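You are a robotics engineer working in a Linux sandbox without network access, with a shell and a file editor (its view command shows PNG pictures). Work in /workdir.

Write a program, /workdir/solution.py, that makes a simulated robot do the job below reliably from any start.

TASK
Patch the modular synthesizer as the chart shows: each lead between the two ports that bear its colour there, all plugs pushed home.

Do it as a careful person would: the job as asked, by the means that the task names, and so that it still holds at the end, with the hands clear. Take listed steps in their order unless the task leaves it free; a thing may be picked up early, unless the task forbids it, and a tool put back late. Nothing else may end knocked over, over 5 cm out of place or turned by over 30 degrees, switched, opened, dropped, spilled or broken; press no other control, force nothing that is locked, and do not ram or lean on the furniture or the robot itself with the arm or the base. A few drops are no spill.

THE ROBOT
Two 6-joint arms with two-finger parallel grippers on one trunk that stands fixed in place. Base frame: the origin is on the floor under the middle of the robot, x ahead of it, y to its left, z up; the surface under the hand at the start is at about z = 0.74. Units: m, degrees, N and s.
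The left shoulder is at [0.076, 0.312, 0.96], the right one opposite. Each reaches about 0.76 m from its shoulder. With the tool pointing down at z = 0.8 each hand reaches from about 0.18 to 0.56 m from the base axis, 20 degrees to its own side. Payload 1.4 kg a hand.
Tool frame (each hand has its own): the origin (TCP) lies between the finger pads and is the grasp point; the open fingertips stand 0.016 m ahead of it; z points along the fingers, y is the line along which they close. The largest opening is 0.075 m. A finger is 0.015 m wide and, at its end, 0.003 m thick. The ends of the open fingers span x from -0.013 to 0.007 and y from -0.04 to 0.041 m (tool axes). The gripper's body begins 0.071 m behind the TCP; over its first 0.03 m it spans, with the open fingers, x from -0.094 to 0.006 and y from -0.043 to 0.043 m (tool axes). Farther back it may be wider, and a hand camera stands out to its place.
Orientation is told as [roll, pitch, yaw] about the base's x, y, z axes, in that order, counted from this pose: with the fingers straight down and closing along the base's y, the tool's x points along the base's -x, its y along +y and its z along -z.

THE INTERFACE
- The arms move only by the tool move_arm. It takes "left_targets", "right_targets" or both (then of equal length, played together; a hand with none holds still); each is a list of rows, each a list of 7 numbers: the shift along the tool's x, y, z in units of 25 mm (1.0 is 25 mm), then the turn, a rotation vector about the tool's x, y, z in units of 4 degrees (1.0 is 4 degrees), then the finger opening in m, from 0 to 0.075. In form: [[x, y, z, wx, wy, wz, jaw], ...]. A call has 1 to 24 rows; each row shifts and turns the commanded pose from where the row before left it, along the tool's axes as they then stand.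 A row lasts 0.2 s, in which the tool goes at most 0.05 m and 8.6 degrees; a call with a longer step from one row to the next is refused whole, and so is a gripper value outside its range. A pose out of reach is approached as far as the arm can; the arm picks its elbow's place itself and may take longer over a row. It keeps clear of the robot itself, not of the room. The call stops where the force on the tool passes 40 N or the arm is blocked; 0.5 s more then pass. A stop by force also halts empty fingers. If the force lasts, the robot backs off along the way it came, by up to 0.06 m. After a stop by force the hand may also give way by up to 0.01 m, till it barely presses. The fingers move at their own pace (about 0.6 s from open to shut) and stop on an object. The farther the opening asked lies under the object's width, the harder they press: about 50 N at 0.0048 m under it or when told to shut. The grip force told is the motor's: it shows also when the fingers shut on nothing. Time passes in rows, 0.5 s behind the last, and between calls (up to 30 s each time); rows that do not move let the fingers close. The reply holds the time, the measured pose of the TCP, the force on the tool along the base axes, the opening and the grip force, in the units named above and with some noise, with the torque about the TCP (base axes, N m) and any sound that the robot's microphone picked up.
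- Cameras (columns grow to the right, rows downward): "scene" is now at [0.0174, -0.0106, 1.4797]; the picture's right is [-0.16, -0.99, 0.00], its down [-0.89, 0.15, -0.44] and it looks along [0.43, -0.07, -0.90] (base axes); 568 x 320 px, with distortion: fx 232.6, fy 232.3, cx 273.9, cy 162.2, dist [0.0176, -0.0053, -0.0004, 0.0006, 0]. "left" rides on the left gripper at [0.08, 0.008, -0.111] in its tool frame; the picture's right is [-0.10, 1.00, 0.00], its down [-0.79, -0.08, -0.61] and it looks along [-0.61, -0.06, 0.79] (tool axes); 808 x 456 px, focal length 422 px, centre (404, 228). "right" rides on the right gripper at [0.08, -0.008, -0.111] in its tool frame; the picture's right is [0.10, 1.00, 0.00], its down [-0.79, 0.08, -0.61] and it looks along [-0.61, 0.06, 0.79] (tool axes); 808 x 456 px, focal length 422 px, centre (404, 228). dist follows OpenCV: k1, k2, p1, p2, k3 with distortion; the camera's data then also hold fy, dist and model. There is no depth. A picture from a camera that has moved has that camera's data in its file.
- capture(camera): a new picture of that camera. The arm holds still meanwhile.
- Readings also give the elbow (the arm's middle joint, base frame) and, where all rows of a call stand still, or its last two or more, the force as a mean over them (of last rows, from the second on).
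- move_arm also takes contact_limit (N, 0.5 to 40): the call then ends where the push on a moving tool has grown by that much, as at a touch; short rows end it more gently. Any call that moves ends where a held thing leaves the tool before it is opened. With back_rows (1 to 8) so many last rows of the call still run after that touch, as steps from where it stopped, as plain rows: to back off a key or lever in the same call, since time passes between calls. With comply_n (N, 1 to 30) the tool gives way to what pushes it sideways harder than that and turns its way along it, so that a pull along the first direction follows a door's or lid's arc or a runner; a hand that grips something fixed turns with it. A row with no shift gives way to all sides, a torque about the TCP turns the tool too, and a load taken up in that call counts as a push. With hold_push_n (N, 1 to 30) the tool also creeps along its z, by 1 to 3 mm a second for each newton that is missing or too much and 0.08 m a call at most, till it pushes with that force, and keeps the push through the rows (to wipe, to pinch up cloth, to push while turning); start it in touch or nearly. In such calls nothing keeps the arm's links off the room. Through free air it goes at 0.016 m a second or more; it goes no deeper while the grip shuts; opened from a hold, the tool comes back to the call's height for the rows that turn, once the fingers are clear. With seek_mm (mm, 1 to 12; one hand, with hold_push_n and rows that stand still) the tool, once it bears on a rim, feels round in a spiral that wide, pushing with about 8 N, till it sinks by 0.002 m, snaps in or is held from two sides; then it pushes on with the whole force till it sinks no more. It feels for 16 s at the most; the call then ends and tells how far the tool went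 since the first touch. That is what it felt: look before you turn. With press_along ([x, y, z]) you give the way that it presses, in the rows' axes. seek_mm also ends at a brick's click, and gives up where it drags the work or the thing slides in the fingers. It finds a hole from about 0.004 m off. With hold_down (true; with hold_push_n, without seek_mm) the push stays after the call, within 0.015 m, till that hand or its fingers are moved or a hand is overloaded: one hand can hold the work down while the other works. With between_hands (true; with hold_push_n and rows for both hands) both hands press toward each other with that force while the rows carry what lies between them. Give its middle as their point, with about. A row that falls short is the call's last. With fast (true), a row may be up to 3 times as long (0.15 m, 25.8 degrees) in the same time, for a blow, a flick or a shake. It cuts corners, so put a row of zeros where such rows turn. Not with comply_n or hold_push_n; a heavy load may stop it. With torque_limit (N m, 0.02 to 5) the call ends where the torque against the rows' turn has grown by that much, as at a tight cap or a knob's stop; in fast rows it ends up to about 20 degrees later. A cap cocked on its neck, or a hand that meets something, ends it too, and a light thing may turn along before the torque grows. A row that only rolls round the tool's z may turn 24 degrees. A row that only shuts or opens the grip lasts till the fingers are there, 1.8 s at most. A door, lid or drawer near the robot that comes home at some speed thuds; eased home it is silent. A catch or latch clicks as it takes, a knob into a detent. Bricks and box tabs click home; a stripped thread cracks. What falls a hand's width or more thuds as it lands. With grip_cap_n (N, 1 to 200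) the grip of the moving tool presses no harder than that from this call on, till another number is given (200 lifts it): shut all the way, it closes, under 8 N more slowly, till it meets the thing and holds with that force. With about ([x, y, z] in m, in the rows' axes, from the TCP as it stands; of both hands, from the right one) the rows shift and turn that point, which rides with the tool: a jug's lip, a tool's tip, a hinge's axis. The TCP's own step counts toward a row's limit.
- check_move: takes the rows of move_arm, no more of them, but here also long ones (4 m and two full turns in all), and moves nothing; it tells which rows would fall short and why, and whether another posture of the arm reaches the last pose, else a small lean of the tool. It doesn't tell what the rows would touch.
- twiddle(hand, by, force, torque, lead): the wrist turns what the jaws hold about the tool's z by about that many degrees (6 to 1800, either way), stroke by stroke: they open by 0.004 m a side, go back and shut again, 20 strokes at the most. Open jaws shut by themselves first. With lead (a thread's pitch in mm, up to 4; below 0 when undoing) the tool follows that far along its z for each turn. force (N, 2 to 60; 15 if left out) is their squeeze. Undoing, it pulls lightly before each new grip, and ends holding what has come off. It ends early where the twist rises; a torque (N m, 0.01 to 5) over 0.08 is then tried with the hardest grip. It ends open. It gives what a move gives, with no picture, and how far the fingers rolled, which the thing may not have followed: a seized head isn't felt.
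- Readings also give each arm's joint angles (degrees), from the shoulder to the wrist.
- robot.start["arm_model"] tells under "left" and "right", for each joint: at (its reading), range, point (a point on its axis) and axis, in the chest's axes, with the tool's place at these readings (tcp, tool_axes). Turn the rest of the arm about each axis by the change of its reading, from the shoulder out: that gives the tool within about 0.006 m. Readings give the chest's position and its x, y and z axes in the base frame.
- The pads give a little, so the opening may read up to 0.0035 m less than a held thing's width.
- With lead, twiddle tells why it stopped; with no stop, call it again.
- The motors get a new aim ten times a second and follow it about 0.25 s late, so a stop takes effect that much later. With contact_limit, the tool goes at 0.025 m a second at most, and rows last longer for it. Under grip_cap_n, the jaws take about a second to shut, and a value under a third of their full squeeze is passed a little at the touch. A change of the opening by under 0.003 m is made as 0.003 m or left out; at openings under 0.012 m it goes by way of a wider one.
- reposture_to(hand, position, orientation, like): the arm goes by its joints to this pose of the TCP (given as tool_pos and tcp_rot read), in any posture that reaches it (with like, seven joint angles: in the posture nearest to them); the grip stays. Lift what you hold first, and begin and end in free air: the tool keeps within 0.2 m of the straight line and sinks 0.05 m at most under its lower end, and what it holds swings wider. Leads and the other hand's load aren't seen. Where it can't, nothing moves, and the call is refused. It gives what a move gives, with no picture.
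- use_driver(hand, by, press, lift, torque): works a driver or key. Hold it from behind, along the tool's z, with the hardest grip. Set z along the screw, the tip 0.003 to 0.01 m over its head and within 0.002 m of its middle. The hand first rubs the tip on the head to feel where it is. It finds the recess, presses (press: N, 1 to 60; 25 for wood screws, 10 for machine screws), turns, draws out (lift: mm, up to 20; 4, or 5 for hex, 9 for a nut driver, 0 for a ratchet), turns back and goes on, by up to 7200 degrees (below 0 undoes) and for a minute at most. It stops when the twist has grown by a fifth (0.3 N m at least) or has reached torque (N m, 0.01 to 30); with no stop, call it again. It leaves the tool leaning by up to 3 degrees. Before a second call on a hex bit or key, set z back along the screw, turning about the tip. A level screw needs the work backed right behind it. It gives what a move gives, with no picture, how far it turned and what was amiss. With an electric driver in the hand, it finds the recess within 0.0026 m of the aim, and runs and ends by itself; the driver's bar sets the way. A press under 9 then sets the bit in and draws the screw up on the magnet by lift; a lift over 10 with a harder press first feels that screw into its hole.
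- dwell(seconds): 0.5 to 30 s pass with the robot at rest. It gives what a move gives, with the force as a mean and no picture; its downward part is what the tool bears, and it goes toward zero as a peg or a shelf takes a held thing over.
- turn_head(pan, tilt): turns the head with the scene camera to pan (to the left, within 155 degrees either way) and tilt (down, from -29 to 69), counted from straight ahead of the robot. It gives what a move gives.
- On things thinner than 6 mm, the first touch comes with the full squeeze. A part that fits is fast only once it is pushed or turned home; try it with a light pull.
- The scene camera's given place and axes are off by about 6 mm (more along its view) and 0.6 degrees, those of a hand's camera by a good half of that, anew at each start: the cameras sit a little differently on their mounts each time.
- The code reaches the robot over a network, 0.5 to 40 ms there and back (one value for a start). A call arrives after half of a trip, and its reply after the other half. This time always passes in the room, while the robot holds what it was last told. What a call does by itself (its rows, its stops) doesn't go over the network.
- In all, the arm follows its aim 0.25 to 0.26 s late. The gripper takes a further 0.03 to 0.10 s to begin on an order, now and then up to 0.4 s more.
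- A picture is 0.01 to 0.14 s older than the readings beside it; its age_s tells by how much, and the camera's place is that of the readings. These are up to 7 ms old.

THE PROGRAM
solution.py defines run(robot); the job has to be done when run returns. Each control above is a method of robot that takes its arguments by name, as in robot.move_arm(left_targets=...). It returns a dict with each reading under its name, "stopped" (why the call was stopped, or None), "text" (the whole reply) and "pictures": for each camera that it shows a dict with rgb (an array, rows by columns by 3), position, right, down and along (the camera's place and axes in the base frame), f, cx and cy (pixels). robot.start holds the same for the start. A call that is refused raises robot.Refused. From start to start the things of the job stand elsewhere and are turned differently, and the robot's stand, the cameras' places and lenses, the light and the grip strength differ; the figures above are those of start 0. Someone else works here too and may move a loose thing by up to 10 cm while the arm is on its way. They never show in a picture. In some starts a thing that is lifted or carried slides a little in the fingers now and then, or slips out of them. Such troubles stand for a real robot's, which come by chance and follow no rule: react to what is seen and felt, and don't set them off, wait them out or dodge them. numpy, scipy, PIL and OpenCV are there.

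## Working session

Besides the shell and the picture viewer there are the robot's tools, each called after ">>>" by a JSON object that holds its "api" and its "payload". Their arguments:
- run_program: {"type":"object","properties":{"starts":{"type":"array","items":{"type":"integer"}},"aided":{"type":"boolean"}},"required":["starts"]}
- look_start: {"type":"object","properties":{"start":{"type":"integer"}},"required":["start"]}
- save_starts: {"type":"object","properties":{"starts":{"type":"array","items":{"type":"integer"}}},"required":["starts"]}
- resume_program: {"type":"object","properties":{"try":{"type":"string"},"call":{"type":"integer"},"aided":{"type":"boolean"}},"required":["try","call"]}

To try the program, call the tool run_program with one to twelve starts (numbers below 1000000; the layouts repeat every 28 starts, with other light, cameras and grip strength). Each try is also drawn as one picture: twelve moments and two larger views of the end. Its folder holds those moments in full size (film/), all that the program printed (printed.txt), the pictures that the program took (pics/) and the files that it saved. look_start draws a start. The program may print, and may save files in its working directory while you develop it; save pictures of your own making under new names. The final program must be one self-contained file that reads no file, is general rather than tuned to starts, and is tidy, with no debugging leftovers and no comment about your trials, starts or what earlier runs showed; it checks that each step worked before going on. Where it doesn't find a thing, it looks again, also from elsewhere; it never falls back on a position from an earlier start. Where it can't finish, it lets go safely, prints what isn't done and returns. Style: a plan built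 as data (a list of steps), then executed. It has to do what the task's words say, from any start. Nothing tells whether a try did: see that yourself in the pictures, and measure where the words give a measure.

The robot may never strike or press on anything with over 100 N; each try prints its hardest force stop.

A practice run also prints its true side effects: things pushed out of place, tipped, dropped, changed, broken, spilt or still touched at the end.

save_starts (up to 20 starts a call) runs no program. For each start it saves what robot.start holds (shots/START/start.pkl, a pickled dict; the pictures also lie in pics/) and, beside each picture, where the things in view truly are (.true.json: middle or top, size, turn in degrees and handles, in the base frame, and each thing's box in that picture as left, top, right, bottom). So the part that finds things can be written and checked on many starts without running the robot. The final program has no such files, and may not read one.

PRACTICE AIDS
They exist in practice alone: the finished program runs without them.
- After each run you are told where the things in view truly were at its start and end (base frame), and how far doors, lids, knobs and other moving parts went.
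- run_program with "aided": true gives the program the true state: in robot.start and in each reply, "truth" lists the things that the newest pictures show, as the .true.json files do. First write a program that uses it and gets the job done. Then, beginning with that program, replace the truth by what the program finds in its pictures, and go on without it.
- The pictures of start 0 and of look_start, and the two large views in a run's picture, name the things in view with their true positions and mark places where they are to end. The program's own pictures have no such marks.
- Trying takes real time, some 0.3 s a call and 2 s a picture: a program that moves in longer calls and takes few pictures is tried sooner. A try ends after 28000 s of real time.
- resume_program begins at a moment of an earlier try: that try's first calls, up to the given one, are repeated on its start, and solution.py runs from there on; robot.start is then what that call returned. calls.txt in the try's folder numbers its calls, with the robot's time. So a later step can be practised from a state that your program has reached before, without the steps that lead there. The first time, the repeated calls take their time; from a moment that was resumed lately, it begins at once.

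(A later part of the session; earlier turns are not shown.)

```bash
cd /workdir; cat src/c_arm.py src/f_rig.py
```

```text
# ---------------------------------------------------------------- the arms' true geometry

FINGER_TIP = np.array([0.006, 0.0013, 0.016])      # the corner that the camera sees, beyond half the opening
LINK_MASSES = (1.0, 1.0, 0.45, 0.4, 0.9)
SAG_PER_NM = np.radians([0, 0.05, 0.05, 0.3, 0.6, 0])


class Linkage:
    """One arm's joints. The true angles differ from the read ones by offsets and by sag."""

    def __init__(self, start, hand):
        model = start['arm_model'][hand]
        chest = frame(np.array(start['chest axes']).T, start['chest position'])
        self.used = [i for i, axis in enumerate(model['axis']) if np.linalg.norm(axis) > 0.5]
        self.rest = np.radians(model['at'])[self.used]
        self.limits = np.radians(model['range'])[self.used]
        self.pivots = apply(chest, np.array(model['point'])[self.used])
        self.axes = np.array([unit(chest[:3, :3] @ model['axis'][i]) for i in self.used])
        axes = Rotation.from_matrix(np.array(model['tool_axes']).T).as_matrix()
        self.tool = chest @ frame(axes, model['tcp'])
        self.camera = inverse(tool_pose(start, hand)) @ View(start['pictures'][hand]).told
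        self.offsets, self.mount, self.base = np.zeros((3, 6))

    def seat(self):
        """How the whole arm truly stands off its told place."""
        return frame(p=self.pivots[0]) @ nudge(self.base) @ frame(p=-self.pivots[0])

    def chain(self, q, seat=np.eye(4)):
        R, t, pivots, axes = seat[:3, :3], seat[:3, 3], [], []
        for pivot, axis, angle in zip(self.pivots, self.axes, q - self.rest):
            pivots.append(R @ pivot + t)
            axes.append(R @ axis)
            R = R @ turn(axis * angle)
            t = pivots[-1] - R @ pivot
        return frame(R, t) @ self.tool, np.array(pivots), np.array(axes)

    def sag(self, q):
        tool, pivots, axes = self.chain(q)
        centres = np.array([(pivots[1] + pivots[2]) / 2, (pivots[2] + pivots[3]) / 2, pivots[3], pivots[4],
                            apply(tool, (-0.04, 0, -0.1))])
        weights = np.outer(LINK_MASSES, -9.8 * UP)
        borne = np.array([2, 3, 3, 4, 6])[None] > np.arange(6)[:, None]
        moments = np.cross(centres[None] - pivots[:, None], weights[None]) * borne[..., None]
        return SAG_PER_NM * np.einsum('jmk,jk->j', moments, axes)

    def solve(self, pose, q):
        """Joint angles near q for a tool pose, whether or not they are in range; None if there are none."""
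        for _ in range(40):
            tool, pivots, axes = self.chain(q)
            error = np.r_[pose[:3, 3] - tool[:3, 3], 0.2 * rotvec(pose[:3, :3] @ tool[:3, :3].T)]
            if np.abs(error).max() < 2e-5:
                return q
            J = np.vstack([np.cross(axes, tool[:3, 3] - pivots).T, 0.2 * axes.T])
            step = np.linalg.solve(J.T @ J + 1e-6 * np.eye(6), J.T @ error)
            q = np.clip(q + step * min(1, 0.5 / np.abs(step).max()), self.limits[:, 0] - 0.5, self.limits[:, 1] + 0.5)
        return None

    def angles_for(self, true_pose, q):
        """The angles that are read when the tool truly has this pose."""
        pose = inverse(self.seat()) @ true_pose
        for seed in (q, *(np.r_[q[:5], roll] for roll in (0, -1.5, 1.5))):
            found = self.solve(pose, seed)
            if found is not None:
                return found - self.offsets - self.sag(found)
        return None

    def true_pose(self, q):
        return self.chain(q + self.offsets + self.sag(q), self.seat())[0]

    def camera_in_tool(self):
        return self.camera @ nudge(self.mount)

    def slack(self, q):
        """Degrees left to the nearest joint limit."""
        if q is None:
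            return -90.0
        return np.degrees(np.minimum(q - self.limits[:, 0], self.limits[:, 1] - q).min())


def find_finger_tips(views, camera, opening):
    """The pixels of both open fingertips, from pictures of one hand with different backgrounds."""
    lightest = np.max([v.rgb.max(2) / np.percentile(v.gray, 80) for v in views], 0).astype(np.float32)
    tips = []
    for side in (-1, 1):
        corner = (FINGER_TIP + (0, opening / 2, 0)) * (1, side, 1)
        expected = views[0].pixels(apply(inverse(camera), corner))
        grid = np.stack(np.meshgrid(np.arange(-32, 32, 0.25), np.arange(-30, 55, 0.25)), -1) + expected
        patch = sample(lightest, grid)
        dark = (patch < (np.percentile(patch[-60:], 15) + np.percentile(patch[:60], 30)) / 2).astype(np.uint8)
        _, labels = cv2.connectedComponents(dark)
        finger = labels == np.bincount(labels[-1], weights=dark[-1]).argmax()
        top = np.flatnonzero(finger.sum(1) >= 8)[0]
        cap = np.flatnonzero(finger[top + 10])
        if top < 4 or not 8 < len(cap) < 60:
            return None
        tips.append((corner, np.array([grid[0, cap, 0].mean(), grid[top, 0, 1]])))
    return tips


def twist_columns(points, pivots, axes):
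    """How points move per radian about each axis: shape (points, 3, axes)."""
    return np.cross(axes[None], points[:, None] - pivots[None]).transpose(0, 2, 1)


def motion_columns(points, pose):
    """How points move with a small shift and turn along the axes of a pose: shape (points, 3, 6)."""
    shifts = np.broadcast_to(pose[:3, :3], (len(points), 3, 3))
    return np.concatenate([shifts, twist_columns(points, np.tile(pose[:3, 3], (3, 1)), pose[:3, :3].T)], 2)


class Calibration:
    """Fits the arms' joint offsets, seats and camera mounts, and the panel's pose, to all sightings of the panel."""
    ARM_SPREAD = np.r_[np.radians([0.4, 0.4, 0.4, 3, 3, 3]), [0.003] * 3, np.radians([0.3] * 3),
                       [0.002] * 3, np.radians([0.6] * 3)]
    PANEL_SPREAD = np.r_[0.008, 0.008, 0.0005, np.radians([0.1, 0.1, 2])]

    def __init__(self, linkages):
        self.linkages = linkages
        self.sightings, self.tips = [], {hand: [] for hand in HANDS}
        self.rough, self.x = [], np.zeros(36)

    def place_panel(self, pose):
        """The panel stands at a new place, about here."""
        yaw = np.arctan2(pose[1, 0], pose[0, 0])
        self.rough.append(frame(turn(UP * yaw), (*pose[:2, 3], PANEL_Z)))
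        self.x = np.r_[self.x, np.zeros(6)]

    def panel(self, k=-1):
        return self.rough[k] @ nudge(self.x[36:].reshape(-1, 6)[k])

    def add(self, hand, q, in_camera, places):
        values, vectors = np.linalg.eigh(np.cov(places[:, :2].T))
        spokes = np.c_[(vectors * np.sqrt(2 * np.abs(values))).T, [0, 0]]
        points = places.mean(0) + np.vstack([spokes, -spokes])
        self.sightings.append((hand, q + self.linkages[hand].sag(q), len(self.rough) - 1,
                               points, apply(in_camera, points)))

    def equations(self):
        """Weighted linear equations (A, b) for a correction of all unknowns."""
        for hand, q, k, points, seen in self.sightings:
            link, first = self.linkages[hand], 18 * HANDS.index(hand)
            tool, pivots, axes = link.chain(q + link.offsets, link.seat())
            camera = tool @ link.camera_in_tool()
            seen, due = apply(camera, seen), apply(self.panel(k), points)
            A = np.zeros((len(points), 3, len(self.x)))
            A[..., first:first + 18] = np.concatenate([twist_columns(seen, pivots, axes), motion_columns(seen, camera),
                                                       motion_columns(seen, frame(p=link.pivots[0]))], 2)
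            A[..., 36 + 6 * k:42 + 6 * k] = -motion_columns(due, self.panel(k))
            scale = np.hypot(0.001, np.std(due - seen))
            yield A.reshape(-1, len(self.x)) / scale, (due - seen).ravel() / scale
        for hand, tips in self.tips.items():
            camera, first = self.linkages[hand].camera_in_tool(), 18 * HANDS.index(hand) + 6
            for corner, ray in tips:
                local = apply(inverse(camera), corner)
                across = np.c_[np.eye(2), -ray] / 0.0002
                A = np.zeros((2, len(self.x)))
                A[:, first:first + 6] = across @ motion_columns(local[None], frame())[0]
                yield A, across @ local

    def fit(self, rounds=3):
        weights = 1 / np.r_[self.ARM_SPREAD, self.ARM_SPREAD, np.tile(self.PANEL_SPREAD, len(self.rough))]
        for _ in range(rounds):
            As, bs = zip((np.diag(weights), -self.x * weights), *self.equations())
            A = np.vstack(As)
            self.x = self.x + np.linalg.solve(A.T @ A, A.T @ np.concatenate(bs))
            for hand, own in zip(HANDS, self.x[:36].reshape(2, 3, 6)):
                link = self.linkages[hand]
                link.offsets, link.mount, link.base = own


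# ---------------------------------------------------------------- moving and looking

OPEN = 0.075
SWING_ROWS = 5      # one swing of a hanging lead; a move that starts and ends over as many rows leaves it calm
# Ways from one pose to another: how far the hand first rises, and from how high it comes down.
DETOURS = ((0, 0), (0.06, 0), (0, 0.06), (0.06, 0.06), (0.12, 0.06), (0.06, 0.12), (0.12, 0.12), (0.2, 0.2))
# Balls (x, y, z, radius) that cover a hand behind its fingertips, in its tool frame.
HAND_BALLS = np.array([(-0.008, 0, -0.018, 0.020), (-0.022, 0, -0.048, 0.034), (-0.044, 0, -0.088, 0.056),
                       (-0.044, 0, -0.135, 0.045), (-0.055, 0, -0.185, 0.050), (0.086, 0, -0.120, 0.032),
                       (0.030, 0, -0.135, 0.022)])
BALL_RADII = np.r_[HAND_BALLS[:, 3], [0.048] * 9]
ARM_GUARD = 0.012       # the robot keeps its arms this much farther apart than the balls tell
BASE_PLATE = np.array([(-0.3, -0.5, 0.78), (0.155, 0.5, 0.86)])
HEAD_POST = np.array([(-0.1, -0.04, 0.78), (0.06, 0.04, 1.5)])
CASE = np.array([(-0.030, -0.165, -0.048), (0.109, 0.165, 0.0)])
PATCH_FIELD = np.array([(-0.006, -0.143, 0.0), (0.082, 0.143, 0.036)])


class Trouble(Exception):
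    """A step did not work."""


def heard(reply, sound):
    return any(line.startswith('heard') and sound in line for line in reply['text'].splitlines())


def lifted(pose, height):
    return frame(p=UP * height) @ pose


def compass(degrees):
    return np.array([np.cos(np.radians(degrees)), np.sin(np.radians(degrees)), 0])


def box_distance(box, points):
    beyond = np.maximum(box[0] - points, points - box[1])
    return np.linalg.norm(np.maximum(beyond, 0), axis=-1) + np.minimum(beyond.max(-1), 0)


def balls(tool, pivots, axes):
    """The centres of the balls that cover a hand and its arm."""
    motor = pivots[4] + 0.012 * axes[4] * np.sign(axes[4] @ (pivots[4] - pivots[5]))
    return np.vstack([apply(tool, HAND_BALLS[:, :3]), motor, np.linspace(pivots[3], pivots[2], 5),
                      np.linspace(pivots[2], pivots[1], 4)[1:]])


class Hand:
    """One arm, moved and read in true poses."""

    def __init__(self, rig, name):
        self.rig, self.name = rig, name
        self.side = 1 if name == 'left' else -1
        self.link = Linkage(rig.robot.start, name)
        self.commanded = self.told
        self.jaw = min(self.width, OPEN)
        self.held = None            # the plug in the fingers, in the tool frame
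        self.cast = np.array([0.03, 0.08], np.float32)
        self.calibrated = False

    @property
    def other(self):
        return self.rig.hands[self.name == 'left']

    @property
    def told(self):
        return tool_pose(self.rig.reply, self.name)

    @property
    def q(self):
        rounded = np.radians(self.rig.reply[self.name + '_joint angles'])[self.link.used]
        q = self.link.solve(self.told, rounded)
        return rounded if q is None else q

    @property
    def pose(self):
        return self.link.true_pose(self.q)

    @property
    def width(self):
        return self.rig.reply[self.name + '_gripper_width']

    def angles(self, pose, spare=1.0):
        """The joint angles for a pose, or None if they come within spare degrees of a limit."""
        q = self.link.angles_for(pose, self.q)
        return q if self.link.slack(q) >= spare else None

    def in_reach(self, pose, about=np.zeros(3)):
        """The pose, tipped forward about a point of the tool frame as far as the arm needs to get there."""
        for tilt in np.radians(np.arange(0, 33, 4)):
            tipped = pose @ frame(turn((0, -tilt, 0)), about) @ frame(p=-about)
            if self.angles(tipped, 6.0) is not None:
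                return tipped
        return pose

    def rows(self, poses):
        """The rows of move_arm that lead the commanded pose through these poses, as they are read."""
        steps = [inverse(a) @ b for a, b in zip([self.commanded] + poses, poses)]
        return [[float(v) for v in (*step[:3, 3] / 0.025, *np.degrees(rotvec(step[:3, :3])) / 4, self.jaw)]
                for step in steps]

    def send(self, rows, **options):
        return self.rig.call('move_arm', **{self.name + '_targets': rows}, **options)

    def resync(self):
        self.commanded = self.told

    def go(self, *poses, **options):
        return self.rig.move({self: poses}, **options)

    def shift(self, by, step=0.01, **options):
        """Shifts the commanded pose in a straight line. Tells whether it got there without a stop."""
        n = int(np.linalg.norm(by) / step) + 1
        poses = [frame(p=np.asarray(by) * (k + 1) / n) @ self.commanded for k in range(n)]
        return self.rig.play({self: poses}, **options)

    def settle(self, pose, tries=3):
        """Goes to a pose near by and works the rest of the error out against the joints' friction."""
        if np.any(np.greater(gap(pose, self.pose), (0.015, 2.0))):
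            self.go(pose, step=0.015)
        for _ in range(tries):
            now, commanded = self.pose, self.commanded
            LOG('   settle', np.round((pose - now)[:3, 3] * 1000, 1), round(gap(pose, now)[1], 1))
            if np.all(np.less(gap(pose, now), (0.001, 0.7))):
                break
            axes = pose[:3, :3] @ now[:3, :3].T @ commanded[:3, :3]
            self.rig.play({self: [frame(axes, (commanded + pose - now)[:3, 3])]})

    def grip(self, jaw, **options):
        self.jaw = jaw
        self.send([[0, 0, 0, 0, 0, 0, jaw]], **options)

    def look(self):
        view = self.rig.picture(self.name)
        view.pose, view.cast = self.pose @ self.link.camera_in_tool(), self.cast
        return view

    def aimed_at(self, point, distance, bearing, dip):
        """The tool pose whose camera sees the point, from a bearing and down by dip (degrees), clear of the fingers."""
        axes, aim = tool_axes(0, dip - 64, bearing), self.link.camera[:3, 3] + distance * np.array([-0.44, 0, 0.90])
        return self.in_reach(frame(axes, point - axes @ aim), aim)


class Rig:
    """The robot, with what it has learnt about itself and about the room."""

    def __init__(self, robot):
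        self.robot, self.reply = robot, robot.start
        self.hands = [Hand(self, name) for name in HANDS]
        self.calibration = Calibration({hand.name: hand.link for hand in self.hands})
        self.panel = Panel()
        self.chart = chart_pose(0.50, 0.0, 0.0)
        self.moved = True
        self.pops = 0       # heard and not accounted for; a plug pops as it leaves its port

    def call(self, control, **arguments):
        try:
            self.reply = getattr(self.robot, control)(**arguments)
        except self.robot.Refused as refusal:
            raise Trouble(f'a call was refused: {refusal}')
        self.pops += heard(self.reply, 'pop')
        self.moved = control != 'dwell'
        return self.reply

    def picture(self, camera):
        """A picture taken at rest."""
        if self.moved:
            self.call('dwell', seconds=0.5)
        return View(self.robot.capture(camera=camera)['pictures'][camera])

    def clearance(self, angles, alone=False):
        """The least room (m) round the arms that have these joint angles; an arm left out stays where it is."""
        true, told = {}, {}
        for hand in self.hands:
            link, q = hand.link, angles[hand] if hand in angles else hand.q
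            true[hand], told[hand] = balls(*link.chain(q + link.offsets, link.seat())), balls(*link.chain(q))
        rooms = [(np.linalg.norm(a[:, None] - b[None], axis=2) - BALL_RADII[:, None] - BALL_RADII).min() - ARM_GUARD
                 for a, b in (true.values(), told.values()) if not alone]
        for hand in angles:
            centres = true[hand]
            distances = [centres[:, 2] - TABLE_Z, box_distance(CARD, apply(inverse(self.chart), centres)) - 0.01]
            distances += [box_distance(box, c) for box in (BASE_PLATE, HEAD_POST) for c in (centres, told[hand])]
            if self.calibration.rough:
                local = apply(inverse(self.calibration.panel()), centres)
                distances += [box_distance(CASE, local), box_distance(PATCH_FIELD, local) + (np.arange(len(local)) < 2)]
            margins = np.min(distances, 0) - BALL_RADII
            rooms.append(margins[:-2].min())
        return min(rooms)

    def choose(self, options, room=0.008, spare=6.0, alone=False, index=False):
        """The first of the options {hand: pose} that is in reach and clear, else the clearest."""
        best = (-0.008, None)
        for k, option in enumerate(options):
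            angles = {hand: hand.angles(pose, spare) for hand, pose in option.items()}
            if all(q is not None for q in angles.values()):
                clearance = self.clearance(angles, alone)
                if clearance > best[0]:
                    best = (clearance, k if index else option)
                if clearance >= room:
                    break
        if best[1] is None:
            raise Trouble('no pose in reach is clear')
        return best[1]

    def play(self, paths, **options):
        """Leads the commanded poses along paths {hand: poses}. Tells whether they got through without a stop."""
        for first in range(0, max(map(len, paths.values())), 24):
            parts = {hand: poses[first:first + 24] for hand, poses in paths.items()}
            reply = self.call('move_arm', **{hand.name + '_targets': hand.rows(part) for hand, part in parts.items()},
                              **options)
            for hand, part in parts.items():
                hand.commanded = hand.told if reply['stopped'] else part[-1]
            if reply['stopped']:
                self.check_holds()
                return False
        self.check_holds()
        return True

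    def squeeze(self, hands, newtons):
        self.call('move_arm', **{hand.name + '_targets': [[0.0] * 7] for hand in hands}, grip_cap_n=newtons)

    def check_holds(self):
        lost = [hand for hand in self.hands if hand.held is not None and hand.width < 0.006]
        for hand in lost:
            hand.held = None
        if lost:
            raise Trouble('a plug has slipped out')

    def joint_paths(self, goals):
        """Closely spaced joint angles {hand: angles} from the commanded poses through goals {hand: poses}."""
        paths = {}
        for hand, poses in goals.items():
            start = hand.link.solve(hand.commanded, hand.q)
            stops = [hand.q if start is None else start]
            stops += [hand.angles(pose) for pose in (*map(hand.in_reach, poses[:-1]), poses[-1])]
            if any(q is None for q in stops):
                return None
            paths[hand] = np.vstack([stops[:1]] + [np.linspace(a, b, 13)[1:] for a, b in zip(stops, stops[1:])])
        return paths

    def move(self, goals, step=0.035, spin=7.5, ease=False, **options):
        """Moves the hands through goals {hand: poses}, by their joints. Only a call with options may stop early."""
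        paths = self.joint_paths(goals)
        if paths is None:
            raise Trouble('a pose is out of reach')
        tools = [[hand.link.chain(q)[0] for q in path] for hand, path in paths.items()]
        costs = np.max([[np.max(np.divide(gap(a, b), (step, spin))) for a, b in zip(t, t[1:])] for t in tools], 0)
        along = np.r_[0, np.cumsum(costs + 1e-9)]
        paces = np.ones(int(along[-1]) + 1)
        if ease:
            paces = np.convolve(paces, np.ones(SWING_ROWS))
        marks = np.minimum(np.cumsum(paces) / paces.sum(), 1) * along[-1]
        done = self.play({hand: [hand.link.chain(q)[0] for q in interp1d(along, path, axis=0)(marks)]
                          for hand, path in paths.items()}, **options)
        if options:
            return done
        misses = np.array([gap(hand.commanded, hand.told) for hand in goals])
        LOG('   arrived', np.round(misses * [1000, 1], 1).tolist())
        for hand, (distance, angle) in zip(goals, misses):
            if distance > 0.007 or angle > 2.5:
                hand.resync()
        if not done or (misses > (0.025, 10)).any():
            raise Trouble('a move was stopped or fell short')
        return True

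    def travel(self, goals, **pace):
        """Moves the hands to goals {hand: pose} by the lowest way that is clear."""
        best, starts = (-np.inf, None), {hand: hand.pose for hand in goals}
        rest = {hand: hand.q for hand in self.hands if hand not in goals}
        for up, down in DETOURS:
            route = {hand: [lifted(starts[hand], up)] * bool(up) + [lifted(goal, down)] * bool(down) + [goal]
                     for hand, goal in goals.items()}
            paths = self.joint_paths(route)
            if paths is None:
                continue
            rooms = [self.clearance({**rest, **dict(zip(paths, qs))}) for qs in list(zip(*paths.values()))[::2]]
            room = min(rooms) - min(rooms[0], rooms[-1], 0.02)
            best = max(best, (room, route), key=lambda item: item[0])
            if room > -0.002:
                break
        LOG('   travel', round(best[0], 3), best[1] and [len(r) for r in best[1].values()])
        if best[0] < -0.03:
            raise Trouble('there is no clear way')
        self.move(best[1], **pace)

    def sight_panel(self, hand, view, guess=None):
        """Finds the panel in a hand's picture and learns from it. Gives the panel's pose as that hand has to take
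        it, and sets the picture's pose by the panel; or gives None."""
        expected = inverse(view.pose) @ (self.calibration.panel() if guess is None else guess)
        found = self.panel.locate(view, expected, hand.calibrated and guess is None)
        if found is None:
            LOG('   panel', hand.name, 'not found')
            return None
        in_camera, places = found
        if not self.panel.learnt:
            self.panel.learn(view, in_camera)
        seen = hand.pose @ hand.link.camera_in_tool() @ in_camera
        shift = apply(seen - self.calibration.panel(), places)
        if hand.calibrated and np.linalg.norm(shift[:, :2], axis=1).mean() > 0.005 + abs(shift[:, 2].mean()):
            LOG('   PANEL MOVED', np.round(seen[:3, 3], 4))
            self.calibration.place_panel(seen)
        self.calibration.add(hand.name, hand.q, in_camera, places)
        self.calibration.fit()
        view.pose = self.calibration.panel() @ inverse(in_camera)
        LOG('   panel', hand.name, len(places), np.round(gap(view.pose @ inverse(hand.link.camera_in_tool()), hand.pose) * np.array([1000, 1]), 1))
        return hand.pose @ hand.link.camera_in_tool() @ in_camera

    def sight_with_both(self, views):
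        """sight_panel for pictures {hand: view}, of which one at least has to show the panel."""
        panels = {hand: self.sight_panel(hand, view) for hand, view in views.items()}
        if all(panel is None for panel in panels.values()):
            panels = {hand: self.sight_panel(hand, view, find_panel_roughly(view)[1]) for hand, view in views.items()}
        if all(panel is None for panel in panels.values()):
            raise Trouble('the panel is not to be seen')
        return {hand: self.calibration.panel() if panel is None else panel for hand, panel in panels.items()}
```

```bash
cd /workdir; f(){ grep -v "settle\|arrived\|dwell\|panel \|travel\|capture\|standing\|    fit" $1/log.txt | grep -v "^#"; }; f runs/071_start711001 | awk '/======= white/{p=1} p' | cut -c1-220 | head -110
```

```text
======= white
   plug white 0.72 [ 0.2818 -0.3361  0.7539] [ 0.05  1.   -0.03] 
   plug white 0.72 [ 0.3199 -0.3387  0.7548] [ 0.06  1.   -0.04] 
   plug white 0.7 [ 0.3199 -0.3404  0.7563] [ 0.06  1.   -0.04] 
   plug white 0.69 [ 0.2812 -0.3372  0.7518] [ 0.1   0.99 -0.  ] 
   plug white 0.44 [ 0.3027 -0.4169  0.7519] [-0.05 -1.    0.05] 
   plug white 0.41 [ 0.3325 -0.4254  0.7549] [ 1.   -0.02  0.01] 
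   plug white 0.67 [ 0.2825 -0.3382  0.7566] [0.06 1.   0.  ] 
   plug white 0.65 [ 0.3203 -0.3408  0.7563] [ 0.06  1.   -0.02] 
   plug white 0.4 [ 0.3326 -0.3987  0.7524] [-0.01 -1.    0.01] 
CHECKPOINT picked 533
   hanging 0.73 [-1.5  3.5 -2.3] [-0.07  0.2  -0.98] [-19.1  -0.3  90.5] 
   hanging 0.63 [ 2.9 -5.8 -0.3] [ 0.03  0.03 -1.  ] [-21.6  -1.5  44. ] 
   hanging 0.63 [-3.3  2.9  0.1] [ 0.    0.08 -1.  ] [ 3.2 -1.5  2.8] 
   caught 0 64.4 [13.8 -4.4]
CHECKPOINT taken 550
   hold left True [ 9.2 -0.1 16.1] 64.4 [13.6 -2. ] tilt 52.6 
   hold right True [ 8.7  0.2 21.4] 56.3 [15.8  0.8] tilt 44.2 
CHECKPOINT wall 556
   stage 0.15 [0.8 0.5] [8. 8.] [16. 16.]
   stage 0.35 [3.  1.4] [7.8 7.5] [16. 16.]
   stage 0.55 [3.1 0.5] [9.9 7.9] [16. 16.]
   stage 0.7 [ 1.8 -0. ] [12.   7.4] [16. 16.]
   stage 0.85 [1.7 0.7] [12.8  6.4] [16. 16.]
   stage 1 [-2.6  2.9] [13.5  6.1] [16. 16.]
   stage 1 [2.9] [8.] [16. 16.]
   stage 1 [1.5] [9.9] [16. 16.]
   hold left True [-4.8 -0.3 24.6] 7.6 [12.3  2.5] tilt 4.3 
   hold right True [-1.4  0.4 28.9] 19.0 [16.8  3. ] tilt 7.2 
CHECKPOINT turned 571
CHECKPOINT over 572
   hold left True [-4.8 -0.1 24.5] 7.7 [12.3  2.4] tilt 0.4 
   tip - port [-1.8  2.7 13.7] [ 0.  0. -1.] heading -35 ahead 0.04
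   nose 8.4 [-0.4 -0.5 -5.4]
   nose 4.5 False
   nose 4.1 False
   nose 4.1 False
   nose 4.0 False
CHECKPOINT over 586
   hold left True [-4.5 -0.2 23.6] 8.7 [11.4  2.2] tilt 1.0 
   tip - port [ 0.4  3.7 13.1] [-0.01  0.02 -1.  ] heading -50 ahead 0.04
   nose 10.5 [ 0.5  1.3 -3.3]
   nose 7.7 False
   nose 7.7 False
   nose 7.7 False
   nose 7.7 False
   nose 7.6 False
   nose 7.6 False
   nose 7.6 False
   nose 7.6 False
CHECKPOINT over 604
   hold left True [-4.5 -0.2 24.1] 7.6 [11.9  2.1] tilt 1.3 
   tip - port [ 1.5  0.9 13.8] [ 0.01 -0.02 -1.  ] heading -65 ahead 0.02
   nose 8.8 [ 0.9  1.  -5. ]
   nose 6.2 False
   nose 6.1 False
   nose 6.1 False
   nose 6.1 False
   nose 6.1 False
   nose 6.1 False
   nose 6.1 False
   nose 6.1 False
TROUBLE the plug does not go home Trouble
CHECKPOINT trouble 621
   hold left True [-4.5 -0.1 24.2] 7.9 [12.   2.1] tilt 3.7 
   hold right True [-1.1  0.  28.9] 18.9 [17.   2.8] tilt 6.9 
CHECKPOINT turned 628
CHECKPOINT over 629
   hold left True [-4.5 -0.2 24.2] 7.7 [12.   2.1] tilt 0.1 
   tip - port [-2.8  1.5 10.6] [ 0.  0. -1.] heading -35 ahead 0.04
   nose 6.5 [ 0.1 -0.1 -7.3]
   nose 4.0 False
   nose 4.0 False
   nose 4.0 False
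   nose 3.9 False
CHECKPOINT over 644
   hold left True [-4.3 -0.3 23.7] 9.0 [11.5  2.1] tilt 1.2 
   tip - port [ 1.   3.3 13.7] [-0.    0.02 -1.  ] heading -50 ahead 0.04
   nose 8.8 [ 0.4  0.6 -5. ]
   nose 5.4 False
   nose 4.3 False
   nose 4.3 False
   nose 4.3 False
   nose 4.3 False
   nose 4.3 False
   nose 4.3 False
   nose 4.3 False
CHECKPOINT over 663
   hold left True [-4.3 -0.2 23.9] 8.3 [11.8  2.1] tilt 0.7 
   tip - port [-0.6  1.6 12.7] [-0.   -0.01 -1.  ] heading -65 ahead 0.02
   nose 5.9 [ 0.7  0.5 -7.9]
   nose 5.9 False
   nose 5.9 False
   nose 5.9 False
   nose 5.9 False
   nose 5.9 False
   nose 5.9 False
   nose 5.9 False
   nose 5.9 False
TROUBLE the plug does not go home Trouble
CHECKPOINT trouble 678
   hold left True [-4.1 -0.2 24.1] 8.3 [12.   1.9] tilt 3.8 
   hold right True [-1.1  0.1 28.8] 19.0 [16.8  2.7] tilt 6.6 
CHECKPOINT turned 685
CHECKPOINT over 686
   hold left True [-4.1 -0.2 23.8] 8.1 [11.7  1.8] tilt 0.5 
   tip - port [-0.9 -1.6 14.2] [ 0.   -0.01 -1.  ] heading -35 ahead 0.04
   nose 5.7 [ 0.5  0.3 -8.1]
   nose 1.2 False
   nose 1.1 False
```

```bash
cd /workdir; f(){ grep -v "settle\|arrived\|dwell\|panel \|travel\|capture\|standing\|    fit" $1/log.txt | grep -v "^#"; }; f runs/071_start799024 | awk '/======= green/{p=1} p' | cut -c1-220 | head -70
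```

```text
======= green
   plug green 0.61 [ 0.4559 -0.4113  0.7529] [0.1  0.99 0.03] 
   plug green 0.6 [ 0.4179 -0.4076  0.7521] [0.09 0.99 0.07] 
   plug green 0.6 [ 0.4176 -0.4085  0.7548] [ 0.1   0.99 -0.05] 
   plug green 0.53 [ 0.4554 -0.4118  0.7546] [0.12 0.99 0.03] 
   plug green 0.61 [ 0.4173 -0.41    0.7565] [ 0.11  0.99 -0.05] 
   plug green 0.57 [ 0.4558 -0.4131  0.7532] [0.13 0.99 0.03] 
CHECKPOINT picked 336
   hanging 0.71 [  8.1  -5.5 -11.2] [ 0.03  0.06 -1.  ] [-18.2   1.3 102.6] 
   hanging 0.73 [0.9 1.2 0.1] [ 0.04  0.04 -1.  ] [-22.   -2.   39.9] 
   hanging 0.8 [-0.7  0.8 -0.1] [ 0.04  0.04 -1.  ] [ 1.6 -3.4  1.2] 
   caught 0 64.3 [15.6 -4. ]
CHECKPOINT taken 352
   hold left True [11.  -0.3 16.7] 61.9 [15.4 -2.9] tilt 49.5 
   hold right True [ 6.7  0.3 20.4] 56.7 [13.5  1.2] tilt 45.3 
CHECKPOINT wall 358
   stage 0.15 [0.8 1.4] [8. 8.] [16. 16.]
   stage 0.35 [3.2 4.4] [7.8 8.4] [16. 16.]
   stage 0.55 [4.5 2.5] [ 9.9 11.7] [16. 16.]
   stage 0.7 [ 5.  -1.8] [13.4 13.2] [16. 16.]
   stage 0.85 [4.1 0.6] [17.4 10.4] [16. 16.]
   stage 1 [-8.   2.7] [20.5 10. ] [16. 16.]
   stage 1 [2.2] [11.7] [16. 16.]
   stage 1 [1.6] [12.8] [16. 16.]
   hold left True [-6.1  0.4 26.8] 6.2 [14.4  3.7] tilt 5.8 
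   hold right True [-2.1  0.1 26.5] 18.0 [14.4  2.7] tilt 6.7 
CHECKPOINT turned 373
CHECKPOINT over 374
   hold left True [-6.3 -0.1 26.5] 6.6 [14.1  4. ] tilt 0.3 
   tip - port [ 3.1  1.5 12.6] [-0.  0. -1.] heading -35 ahead 0.04
   nose 11.6 [ 0.6  0.4 -2.2]
   nose 11.2 False
CHECKPOINT over 386
   hold left True [-6.4  0.2 26.6] 6.8 [14.2  4.1] tilt 0.3 
   tip - port [ 2.   1.4 13.2] [ 0.    0.01 -1.  ] heading -50 ahead 0.04
   nose 14.4 [-0.1 -0.4  0.6]
   nose 13.7 False
CHECKPOINT over 395
   hold left True [-6.6 -0.4 26.7] 6.4 [14.3  4.2] tilt 0.5 
   tip - port [-0.9 -0.5 13.1] [ 0.   -0.01 -1.  ] heading -65 ahead 0.02
   nose 8.8 [-0.3  0.1 -5. ]
   nose 8.7 False
   nose 8.7 False
   nose 8.7 False
   nose 8.7 False
   nose 8.6 False
   nose 8.6 False
   nose 8.6 False
   nose 8.6 False
TROUBLE the plug does not go home Trouble
CHECKPOINT trouble 410
   hold left True [-6.2 -0.4 26.2] 6.3 [13.9  3.7] tilt 5.3 
   hold right True [-1.9  0.1 26.3] 18.0 [14.3  2.4] tilt 6.2 
CHECKPOINT turned 417
CHECKPOINT over 418
   hold left True [-5.4  0.  24.5] 8.2 [12.2  3.2] tilt 1.7 
   tip - port [ 0.5  2.2 15.7] [-0.02  0.02 -1.  ] heading -35 ahead 0.04
   nose 7.1 [-0.4  1.2 -6.7]
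   nose 7.1 False
   nose 7.1 False
   nose 7.1 False
   nose 7.1 False
CHECKPOINT over 432
   hold left True [-5.6  0.1 25.2] 6.3 [12.9  3. ] tilt 2.3 
   tip - port [ 2.4  0.3 12.9] [ 0.02 -0.03 -1.  ] heading -50 ahead 0.04
   nose 21.0 [-1.1 -0.2  7.2]
   nose 20.9 False
CHECKPOINT over 444
   hold left True [-5.8  0.  25.6] 6.4 [13.3  3.3] tilt 0.7 
   tip - port [ 1.4  1.3 13.5] [ 0.    0.01 -1.  ] heading -65 ahead 0.02
```

```bash
cd /workdir; awk '/======= white/{p=1} p' runs/071_start711001/log.txt | awk '/CHECKPOINT over 572/{p=1} p' | cut -c1-330 | head -50; cat sum.sh
```

```text
CHECKPOINT over 572
#573 dwell t=717.3 {'seconds': 0.5}  
#574 capture left 
#575 capture right 
   panel left 13 [1.1 0.2]
   panel right 19 [1.  0.3]
     fit 2 (0.002, 0.0012, 4) [0.57 0.47]
     fit 2 (0.007, 0.004, 22) [0.57 0.47]
   hold left True [-4.8 -0.1 24.5] 7.7 [12.3  2.4] tilt 0.4 
   tip - port [-1.8  2.7 13.7] [ 0.  0. -1.] heading -35 ahead 0.04
   settle [ 1.6 -2.2 -6.7] 0.5
#576 move_arm t=720.0  L 1 [0.3331, -0.095, 0.8365] F[-2.3, 4.8, 0.1] w0.0097/51.4  
   settle [0.5 0.3 0.6] 0.3
   settle [ 0.5  0.3 -3.9] 0.3
#577 move_arm t=720.8  L 1 [0.3347, -0.0961, 0.8329] F[2.1, -2.1, 1.3] w0.0097/50.7  
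   settle [-1.1  1.4 -0.3] 0.1
#578 move_arm t=721.5  L 1 [0.3339, -0.0945, 0.8302] F[2.8, -4.2, 0.0] w0.0097/51.4  
   settle [-0.3 -0.3  2.4] 0.1
#579 move_arm t=722.2  L 1 [0.3338, -0.0949, 0.832] F[-0.6, 0.5, -0.5] w0.0097/51.1  
#580 move_arm t=724.6 {'contact_limit': 8} L 10 [0.3335, -0.0953, 0.8248] F[1.6, -3.7, 2.1] w0.0097/50.7 stopped in row 9 (left hand): the force on the tool changed by as much as was asked; the commanded pose now li 
   nose 8.4 [-0.4 -0.5 -5.4]
#581 move_arm t=725.5 {'hold_push_n': 24, 'about': [-0.004753657870336984, -5.758404423501044e-05, 0.024508315134135296]} L 8 [0.3323, -0.0955, 0.8208] F[0.2, -0.1, 8.3] w0.0097/51.1  ["left hand out of reach, approached as far as the arm can: row 2 (row 2: the arm would meet the robot's body; short by 0.0 m and 0.0 degrees)"]
   nose 4.5 False
#582 move_arm t=726.3 {'hold_push_n': 30, 'about': [-0.004753657870336984, -5.758404423501044e-05, 0.024508315134135296]} L 8 [0.3323, -0.0954, 0.8204] F[-0.3, 1.4, 9.0] w0.0097/51.4  ["left hand out of reach, approached as far as the arm can: row 1 (row 1: the arm would meet the robot's body; short by 0.0 m and 0.0 degrees)"]
   nose 4.1 False
#583 move_arm t=727.0 {'hold_push_n': 30, 'about': [-0.004753657870336984, -5.758404423501044e-05, 0.024508315134135296]} L 8 [0.3323, -0.0954, 0.8204] F[-0.8, 0.5, 7.8] w0.0097/51.3  ["left hand out of reach, approached as far as the arm can: row 1 (row 1: the arm would meet the robot's body; short by 0.0 m and 0.0 degrees)"]
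   nose 4.1 False
#584 move_arm t=727.8 {'hold_push_n': 30, 'about': [-0.004753657870336984, -5.758404423501044e-05, 0.024508315134135296]} L 8 [0.3324, -0.0954, 0.8203] F[-0.1, 1.3, 8.3] w0.0097/50.5  ["left hand out of reach, approached as far as the arm can: row 1 (row 1: the arm would meet the robot's body; short by 0.0 m and 0.0 degrees)"]
   nose 4.0 False
#585 move_arm t=729.9  L 8 [0.3316, -0.0947, 0.8454] F[0.2, 0.2, -1.5] w0.0097/50.8  
#586 move_arm t=731.2  L 3 [0.3346, -0.0917, 0.8427] F[2.1, -2.4, 0.3] w0.0097/51.3 R 3 [0.3876, -0.2583, 0.8815] F[-0.4, 0.7, 1.9] w0.0098/50.4  
   arrived [[2.8, 0.2], [3.5, 0.7]]
CHECKPOINT over 586
#587 dwell t=732.2 {'seconds': 0.5}  
#588 capture left 
#589 capture right 
   panel left 10 [1.4 0.3]
   panel right 19 [0.6 0.3]
     fit 2 (0.002, 0.0012, 4) [0.51 0.42]
     fit 2 (0.007, 0.004, 22) [0.51 0.42]
   hold left True [-4.5 -0.2 23.6] 8.7 [11.4  2.2] tilt 1.0 
   tip - port [ 0.4  3.7 13.1] [-0.01  0.02 -1.  ] heading -50 ahead 0.04
   settle [-0.9 -2.6 -6.3] 1.0
#590 move_arm t=735.0  L 1 [0.3337, -0.0931, 0.8348] F[1.0, -2.1, -0.5] w0.0097/50.9  
   settle [-0.3 -1.2  1.4] 0.5
#591 move_arm t=735.7  L 1 [0.3335, -0.0944, 0.8354] F[-0.3, 1.6, -0.5] w0.0097/50.9  
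   settle [-0.   0.1  0.9] 0.2
   settle [-0.   0.1 -3.6] 0.2
#592 move_arm t=736.5  L 1 [0.3341, -0.0958, 0.8349] F[1.3, -1.9, 0.3] w0.0097/50.4  
   settle [-0.6  1.5 -3. ] 0.3
#!/bin/bash
for d in runs/$1*; do n=$(grep -c "^CHECKPOINT seated" $d/log.txt); c=$(awk '/^=======/{col=$2} /^   cord/{printf "cord:%s:%s ", col, $2} /^TROUBLE/{printf "[%s: %s] ", col, substr($0,9,40)} /PANEL MOVED/{printf "MOVED "} /out of reach, appr/{printf "reach "} /heard: pop/{printf "pop "}' $d/log.txt); f=$(grep "^faults" $d/log.txt | sed 's/np.float..//g' | cut -c1-90 | tr '\n' ' '); echo "$(basename $d) seats=$n taken=$(grep -c '^CHECKPOINT taken' $d/log.txt) wall=$(grep -c '^CHECKPOINT wall' $d/log.txt) nose=$(grep -c 'nose.*False' $d/log.txt) $c $f $(cat $d/printed.txt | head -3)"; done
```

```bash
cd /workdir; awk '/======= green/{p=1} p' runs/071_start799024/log.txt | awk '/CHECKPOINT over 374/{p=1} p' | cut -c1-330 | head -50; cat dev.py
```

```text
CHECKPOINT over 374
#375 dwell t=474.2 {'seconds': 0.5}  
#376 capture left 
#377 capture right 
   panel left 29 [1.  0.3]
   panel right 21 [0.6 0.2]
     fit 2 (0.002, 0.0012, 4) [0.5  0.15]
     fit 2 (0.007, 0.004, 22) [0.47 0.1 ]
     fit 1 (0.002, 0.0012, 4) [0.51 0.14]
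   hold left True [-6.3 -0.1 26.5] 6.6 [14.1  4. ] tilt 0.3 
   tip - port [ 3.1  1.5 12.6] [-0.  0. -1.] heading -35 ahead 0.04
   settle [-3.5 -0.9 -5.6] 1.1
#378 move_arm t=476.7  L 1 [0.3374, -0.004, 0.8344] F[2.4, -1.4, 0.1] w0.0096/59.6  
   settle [ 0.1 -1.   1.1] 0.3
#379 move_arm t=477.4  L 1 [0.3363, -0.0053, 0.8345] F[-0.3, 1.6, -0.9] w0.0096/60.2  
   settle [1.2 0.3 1. ] 0.4
#380 move_arm t=478.2  L 1 [0.3375, -0.0048, 0.8353] F[3.0, -2.9, -1.6] w0.0096/60.7  
   settle [-0.  -0.2 -4.3] 0.1
#381 move_arm t=478.9  L 1 [0.3381, -0.0056, 0.8335] F[0.9, -1.0, 1.1] w0.0096/60.0  
   settle [-0.6  0.6 -2.5] 0.3
#382 move_arm t=479.7  L 1 [0.3377, -0.0051, 0.8313] F[-2.7, 2.9, 0.4] w0.0096/60.0  
   settle [-0.2  0.1 -0.3] 0.2
#383 move_arm t=482.2 {'contact_limit': 8} L 10 [0.3384, -0.005, 0.8263] F[-0.9, -0.2, 1.3] w0.0096/60.4  
   nose 11.6 [ 0.6  0.4 -2.2]
#384 move_arm t=494.8 {'hold_push_n': 24, 'seek_mm': 6} L 4 [0.3384, -0.005, 0.8259] F[-1.1, -0.2, 1.6] w0.0096/60.3  ["left hand out of reach, approached as far as the arm can: row 1, 2, 3, 4 (row 1: the arm would meet the robot's body; short by 0.0 m and 0.0 degrees)"]
   nose 11.2 False
#385 move_arm t=496.9  L 8 [0.3382, -0.0052, 0.8578] F[-1.1, 0.4, -1.0] w0.0096/60.0  
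#386 move_arm t=498.2  L 3 [0.3408, -0.0029, 0.8423] F[0.5, 0.7, 0.7] w0.0096/59.8 R 3 [0.3916, -0.1677, 0.8799] F[-0.2, 1.0, 1.6] w0.0096/60.2  
   arrived [[3.2, 0.4], [2.1, 0.9]]
CHECKPOINT over 386
#387 dwell t=499.2 {'seconds': 0.5}  
#388 capture left 
#389 capture right 
   panel left 21 [1.5 0.3]
   panel right 21 [0.4 0.2]
     fit 2 (0.002, 0.0012, 4) [0.45 0.29]
     fit 2 (0.007, 0.004, 22) [0.43 0.37]
     fit 1 (0.002, 0.0012, 4) [0.49 0.11]
   hold left True [-6.4  0.2 26.6] 6.8 [14.2  4.1] tilt 0.3 
   tip - port [ 2.   1.4 13.2] [ 0.    0.01 -1.  ] heading -50 ahead 0.04
   settle [-2.2 -0.8 -6.2] 0.6
#390 move_arm t=501.8  L 1 [0.3381, -0.0036, 0.8356] F[1.9, -1.1, 0.1] w0.0096/60.1  
   settle [ 0.3 -0.2  0.4] 0.2
   settle [ 0.3 -0.2 -4.1] 0.2
#391 move_arm t=502.6  L 1 [0.3384, -0.0046, 0.8318] F[-0.2, 0.2, 2.0] w0.0096/60.1  
   settle [ 0.   0.7 -0.3] 0.2
#392 move_arm t=505.1 {'contact_limit': 8} L 10 [0.3386, -0.0046, 0.8296] F[0.2, -0.4, 0.9] w0.0096/59.8  
   nose 14.4 [-0.1 -0.4  0.6]
#393 move_arm t=517.6 {'hold_push_n': 24, 'seek_mm': 6} L 4 [0.3383, -0.0041, 0.8289] F[-0.7, 1.1, 0.4] w0.0096/60.6  ["left hand out of reach, approached as far as the arm can: row 1, 2, 3, 4 (row 1: the arm would meet the robot's body; short by 0.0 m and 0.0 degrees)"]
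   nose 13.7 False
import pickle, time, os
_log = None
def LOG(*a):
    global _log
    if _log is None: _log = open('log.txt', 'w')
    print(*a, file=_log, flush=True)
class Counted:
    def __init__(self, robot, n=0): self._r = robot; self.n = n; self.start = robot.start; self.Refused = robot.Refused; self.truth = None; self.synth = None
    def __getattr__(self, k):
        f = getattr(self._r, k)
        def g(**kw):
            r = f(**kw); self.n += 1
            if k == 'capture':
                self.truth = (self.truth or [])[-40:] + list(r.get('truth') or [])
                self.synth = ([getattr(self, 'synth')] + [t for t in self.truth if 'synth' in t['name']])[-1]
                LOG(f'#{self.n} capture', kw['camera'], [l for l in r['text'].split('\n') if 'heard' in l] or '')
            elif 'time' in r:
                hs = [h for h in HANDS if h + '_targets' in kw]
                extra = [l[:150] for l in r['text'].split('\n') if not l.startswith(('left_', 'right_', 'left joints', 'right joints', 'chest', 'head', 'time', 'stopped', 'stops so far'))]
                LOG(f'#{self.n} {k} t={r["time"]}', {a: b for a, b in kw.items() if 'targets' not in a and a != 'press_along'} or '',
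                    *[f"{h[0].upper()} {len(kw[h + '_targets'])} {r[h + '_tool_pos']} F{r[h + '_ft_force']} w{r[h + '_gripper_width']}/{r[h + '_gripper_force']}" for h in hs], (r['stopped'] or '')[:110], extra or '')
            return r
        return g
def KEEP(rig, view, tag, *plugs):
    """saves a view with its pose and plugs for later study"""
    name = f'v{rig.robot.n:04d}_{tag}'
    while os.path.exists(name + '.pkl'): name += '+'
    ok, png = cv2.imencode('.jpg', view.rgb[..., ::-1], [1, 97])
    pickle.dump(dict(jpg=png, pose=view.pose, f=view.f, c=view.c, dist=view.dist, cast=view.cast, plugs=plugs,
                     truth=[(t['name'], np.array(t['centre']) - gauge(rig), t.get('tilt')) for t in (rig.robot.truth or [])[-30:] if 'plug' in t['name']],
                     tools=[(h.pose, h.width) for h in rig.hands], cams=[h.link.camera_in_tool() for h in rig.hands],
                     panel=rig.calibration.panel() if rig.calibration.rough else None), open(name + '.pkl', 'wb'))
def CHECKPOINT(job, name):
    if os.path.exists(f'ck_{job.rig.robot.n}_{name}.pkl'): return
    rig = job.rig; robot = rig.robot; rig.robot = None; sheet = rig.panel.sheet; rig.panel.sheet = None; reply = rig.reply
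    rig.reply = {k: v for k, v in reply.items() if k != 'pictures'}
    import io
    class P(pickle.Pickler):
        def reducer_override(self, o):
            if isinstance(o, type) and globals().get(o.__name__) is o: return str, ('CLS' + o.__name__,)
            return NotImplemented
    def flat(o): return {k: v for k, v in o.__dict__.items()}
    st = dict(n=robot.n, start={k: v for k, v in robot.start.items()}, reply=rig.reply, chart=rig.chart,
              hands=[({k: v for k, v in flat(h).items() if k not in ('rig', 'link')}, flat(h.link)) for h in rig.hands],
              cal={k: v for k, v in flat(rig.calibration).items() if k != 'linkages'}, panel={k: v for k, v in flat(rig.panel).items() if k != 'sheet'},
              job={k: ({c: h.name for c, h in v.items()} if k == 'nearest' else {h.name: x for h, x in v.items()} if k == 'vacant' else v) for k, v in flat(job).items() if k not in ('rig', 'hands', 'troubles')})
    st['start'] = dict(st['start'], pictures={k: dict(p, rgb=p['rgb'][:8, :8]) for k, p in st['start']['pictures'].items()})
    pickle.dump(st, open(f'ck_{robot.n}_{name}.pkl', 'wb')); LOG('CHECKPOINT', name, robot.n)
    rig.robot, rig.panel.sheet, rig.reply = robot, sheet, reply
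def restore(robot, path):
    st = pickle.load(open(path, 'rb'))
    r = Counted(robot, st['n']); r.start = st['start']; job = Job(r); rig = job.rig; rig.reply = st['reply']; rig.chart = st['chart']
    for h, (d, l) in zip(rig.hands, st['hands']): h.__dict__.update(d); h.link.__dict__.update(l)
    rig.calibration.__dict__.update(st['cal']); rig.panel.__dict__.update(st['panel']); job.__dict__.update(st['job'])
    for h in rig.hands: h.calibrated = True
    job.nearest = {c: rig.hands[HANDS.index(n)] for c, n in job.nearest.items()}
    job.vacant = {rig.hands[HANDS.index(n)]: x for n, x in job.vacant.items()}
    return job
def draw_plug(view, plug, im=None, col=(255, 0, 255), S=1):
    im = view.rgb.copy() if im is None else im
    for uv in outlines(view, (plug[0][None], plug[1][None]))[0][0]:
        if np.all(np.abs(uv) < 5000): cv2.circle(im, tuple(np.round((uv + .5) * S - .5).astype(int).tolist()), 1, col, -1)
    return im
def gauge(rig):
    t = getattr(rig.robot, 'synth', None)
    return np.zeros(3) if t is None else (np.array(t['centre']) - apply(rig.calibration.panel(), (0.0395, 0, 0))) * (1, 1, 0)
def true_plug(rig, colour, c, within):
    ts = [t for t in rig.robot.truth or [] if t['name'].startswith(colour + ' plug') and np.linalg.norm(np.array(t['centre']) - gauge(rig) - c) < within]
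    return (np.array(ts[-1]['centre']) - gauge(rig), ts[-1].get('tilt')) if ts else None
def TRUTH(rig, colour, hand):
    plug = carried(hand.pose, hand.held)
    return f"tilt {np.degrees(np.arccos(-plug[1][2])):.1f} " + TRUE(rig, colour, plug)
def TRUE(rig, colour, plug):
    t = true_plug(rig, colour, middle(plug), 0.04)
    return '' if not t else f"true d {np.round((t[0] - middle(plug)) * 1000, 1)} tilt {t[1]}"
def DEV_FIX(rig, colour, plug, around):
    t = true_plug(rig, colour, around, 0.12)
    if t and np.linalg.norm(t[0] - middle(plug)) > 0.008:
        LOG('   DEV_FIX used'); return t[0] - UP * 0.011, -UP
    return plug
def DEV_TROUBLE(job):
    job.troubles = getattr(job, 'troubles', 0) + 1
    CHECKPOINT(job, 'trouble')
    if job.troubles >= MAX_TROUBLES: raise SystemExit
MAX_TROUBLES = 12
```

```bash
cd /workdir; cat runs/*/log.txt | grep -o "(row [0-9]*: [^;)]*" | sed 's/row [0-9]*: //' | sort | uniq -c; for d in runs/0[4-7]*; do n=$(grep -c "meet the robot" $d/log.txt 2>/dev/null); [ "$n" != "0" ] && echo $d $n; done; ls runs/071_start799024 | grep ck_ | tr '\n' ' '; cat lib.py; cat x2.py
```

```text
      1 (the arm can't take that pose from this posture
     24 (the arm would meet the other arm
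    205 (the arm would meet the robot's body
runs/046_start31017 8
runs/062_start600006 4
runs/063_start600027 2
runs/071_start711001 133
runs/071_start744006 6
runs/071_start799024 48
ck_100_over.pkl ck_114_done.pkl ck_114_seated.pkl ck_128_picked.pkl ck_143_taken.pkl ck_149_wall.pkl ck_162_turned.pkl ck_163_over.pkl ck_176_over.pkl ck_186_over.pkl ck_198_over.pkl ck_19_done.pkl ck_219_seated.pkl ck_220_over.pkl ck_230_done.pkl ck_230_seated.pkl ck_247_picked.pkl ck_274_taken.pkl ck_280_wall.pkl ck_293_turned.pkl ck_294_over.pkl ck_306_seated.pkl ck_307_over.pkl ck_321_done.pkl ck_321_seated.pkl ck_336_picked.pkl ck_352_taken.pkl ck_358_wall.pkl ck_35_done.pkl ck_373_turned.pkl ck_374_over.pkl ck_386_over.pkl ck_395_over.pkl ck_39_done.pkl ck_3_done.pkl ck_410_trouble.pkl ck_417_turned.pkl ck_418_over.pkl ck_432_over.pkl ck_444_over.pkl ck_455_trouble.pkl ck_462_turned.pkl ck_463_over.pkl ck_472_over.pkl ck_483_over.pkl ck_499_trouble.pkl ck_506_turned.pkl ck_507_over.pkl ck_523_over.pkl ck_53_picked.pkl ck_541_over.pkl ck_559_trouble.pkl ck_566_turned.pkl ck_567_over.pkl ck_579_over.pkl ck_590_over.pkl ck_614_trouble.pkl ck_621_turned.pkl ck_622_over.pkl ck_634_over.pkl ck_645_over.pkl ck_648_trouble.pkl ck_655_turned.pkl ck_656_over.pkl ck_659_trouble.pkl ck_667_trouble.pkl ck_671_trouble.pkl ck_675_trouble.pkl ck_680_done.pkl ck_68_taken.pkl ck_74_wall.pkl ck_87_turned.pkl ck_88_over.pkl ck_99_seated.pkl import glob, pickle
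src = ''.join(open(f).read() for f in sorted(glob.glob('/workdir/src/*.py'))) + open('/workdir/dev.py').read()
exec(src)
LOG = print
def KEEP(*a): pass
np.set_printoptions(precision=3, suppress=True, linewidth=170)
class Fake:
    Refused = Exception; start = None
def make_view(rgb, pose, f, c, dist):
    d = dict(rgb=rgb, right=pose[:3, 0], down=pose[:3, 1], along=pose[:3, 2], position=pose[:3, 3], f=f[0], fy=f[1], cx=c[0] + .5, cy=c[1] + .5)
    if dist is not None: d['dist'] = dist
    return View(d)
def load_view(path):
    d = pickle.load(open(path, 'rb'))
    if isinstance(d, tuple): return make_view(*d[:5])
    v = make_view(cv2.imdecode(d['jpg'], 1)[..., ::-1], d['pose'], d['f'], d['c'], d['dist']); v.cast = d['cast']; v.meta = d
    return v
def old_job(s):
    st = pickle.load(open(f'/workdir/runs/024_start{s}/ck_survey.pkl', 'rb')); r = Fake(); r.start = st['start']; job = Job(r); rig = job.rig; rig.reply = st['reply']
    for h in rig.hands: h.link.__dict__.update(st['hands'][h.name][2]); h.commanded = h.told
    rig.calibration.__dict__.update(st['cal']); rig.panel.__dict__.update(st['panel'])
    v = load_view(f'/workdir/runs/024_start{s}/scene.pkl'); rig.chart = stood_on_table(find_chart(v)[1], v.pose[:3, 3])
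    return job

def run(robot):
    job = restore(robot, '/workdir/runs/059_start599986/ck_291_trouble.pkl'); rig = job.rig; L, R = job.hands
    job.back_off()
    execute(job, Step('patch', job.patch, ('yellow',), 3, True))
    execute(job, Step('take the hands clear', job.finish, (), 3, True))
```

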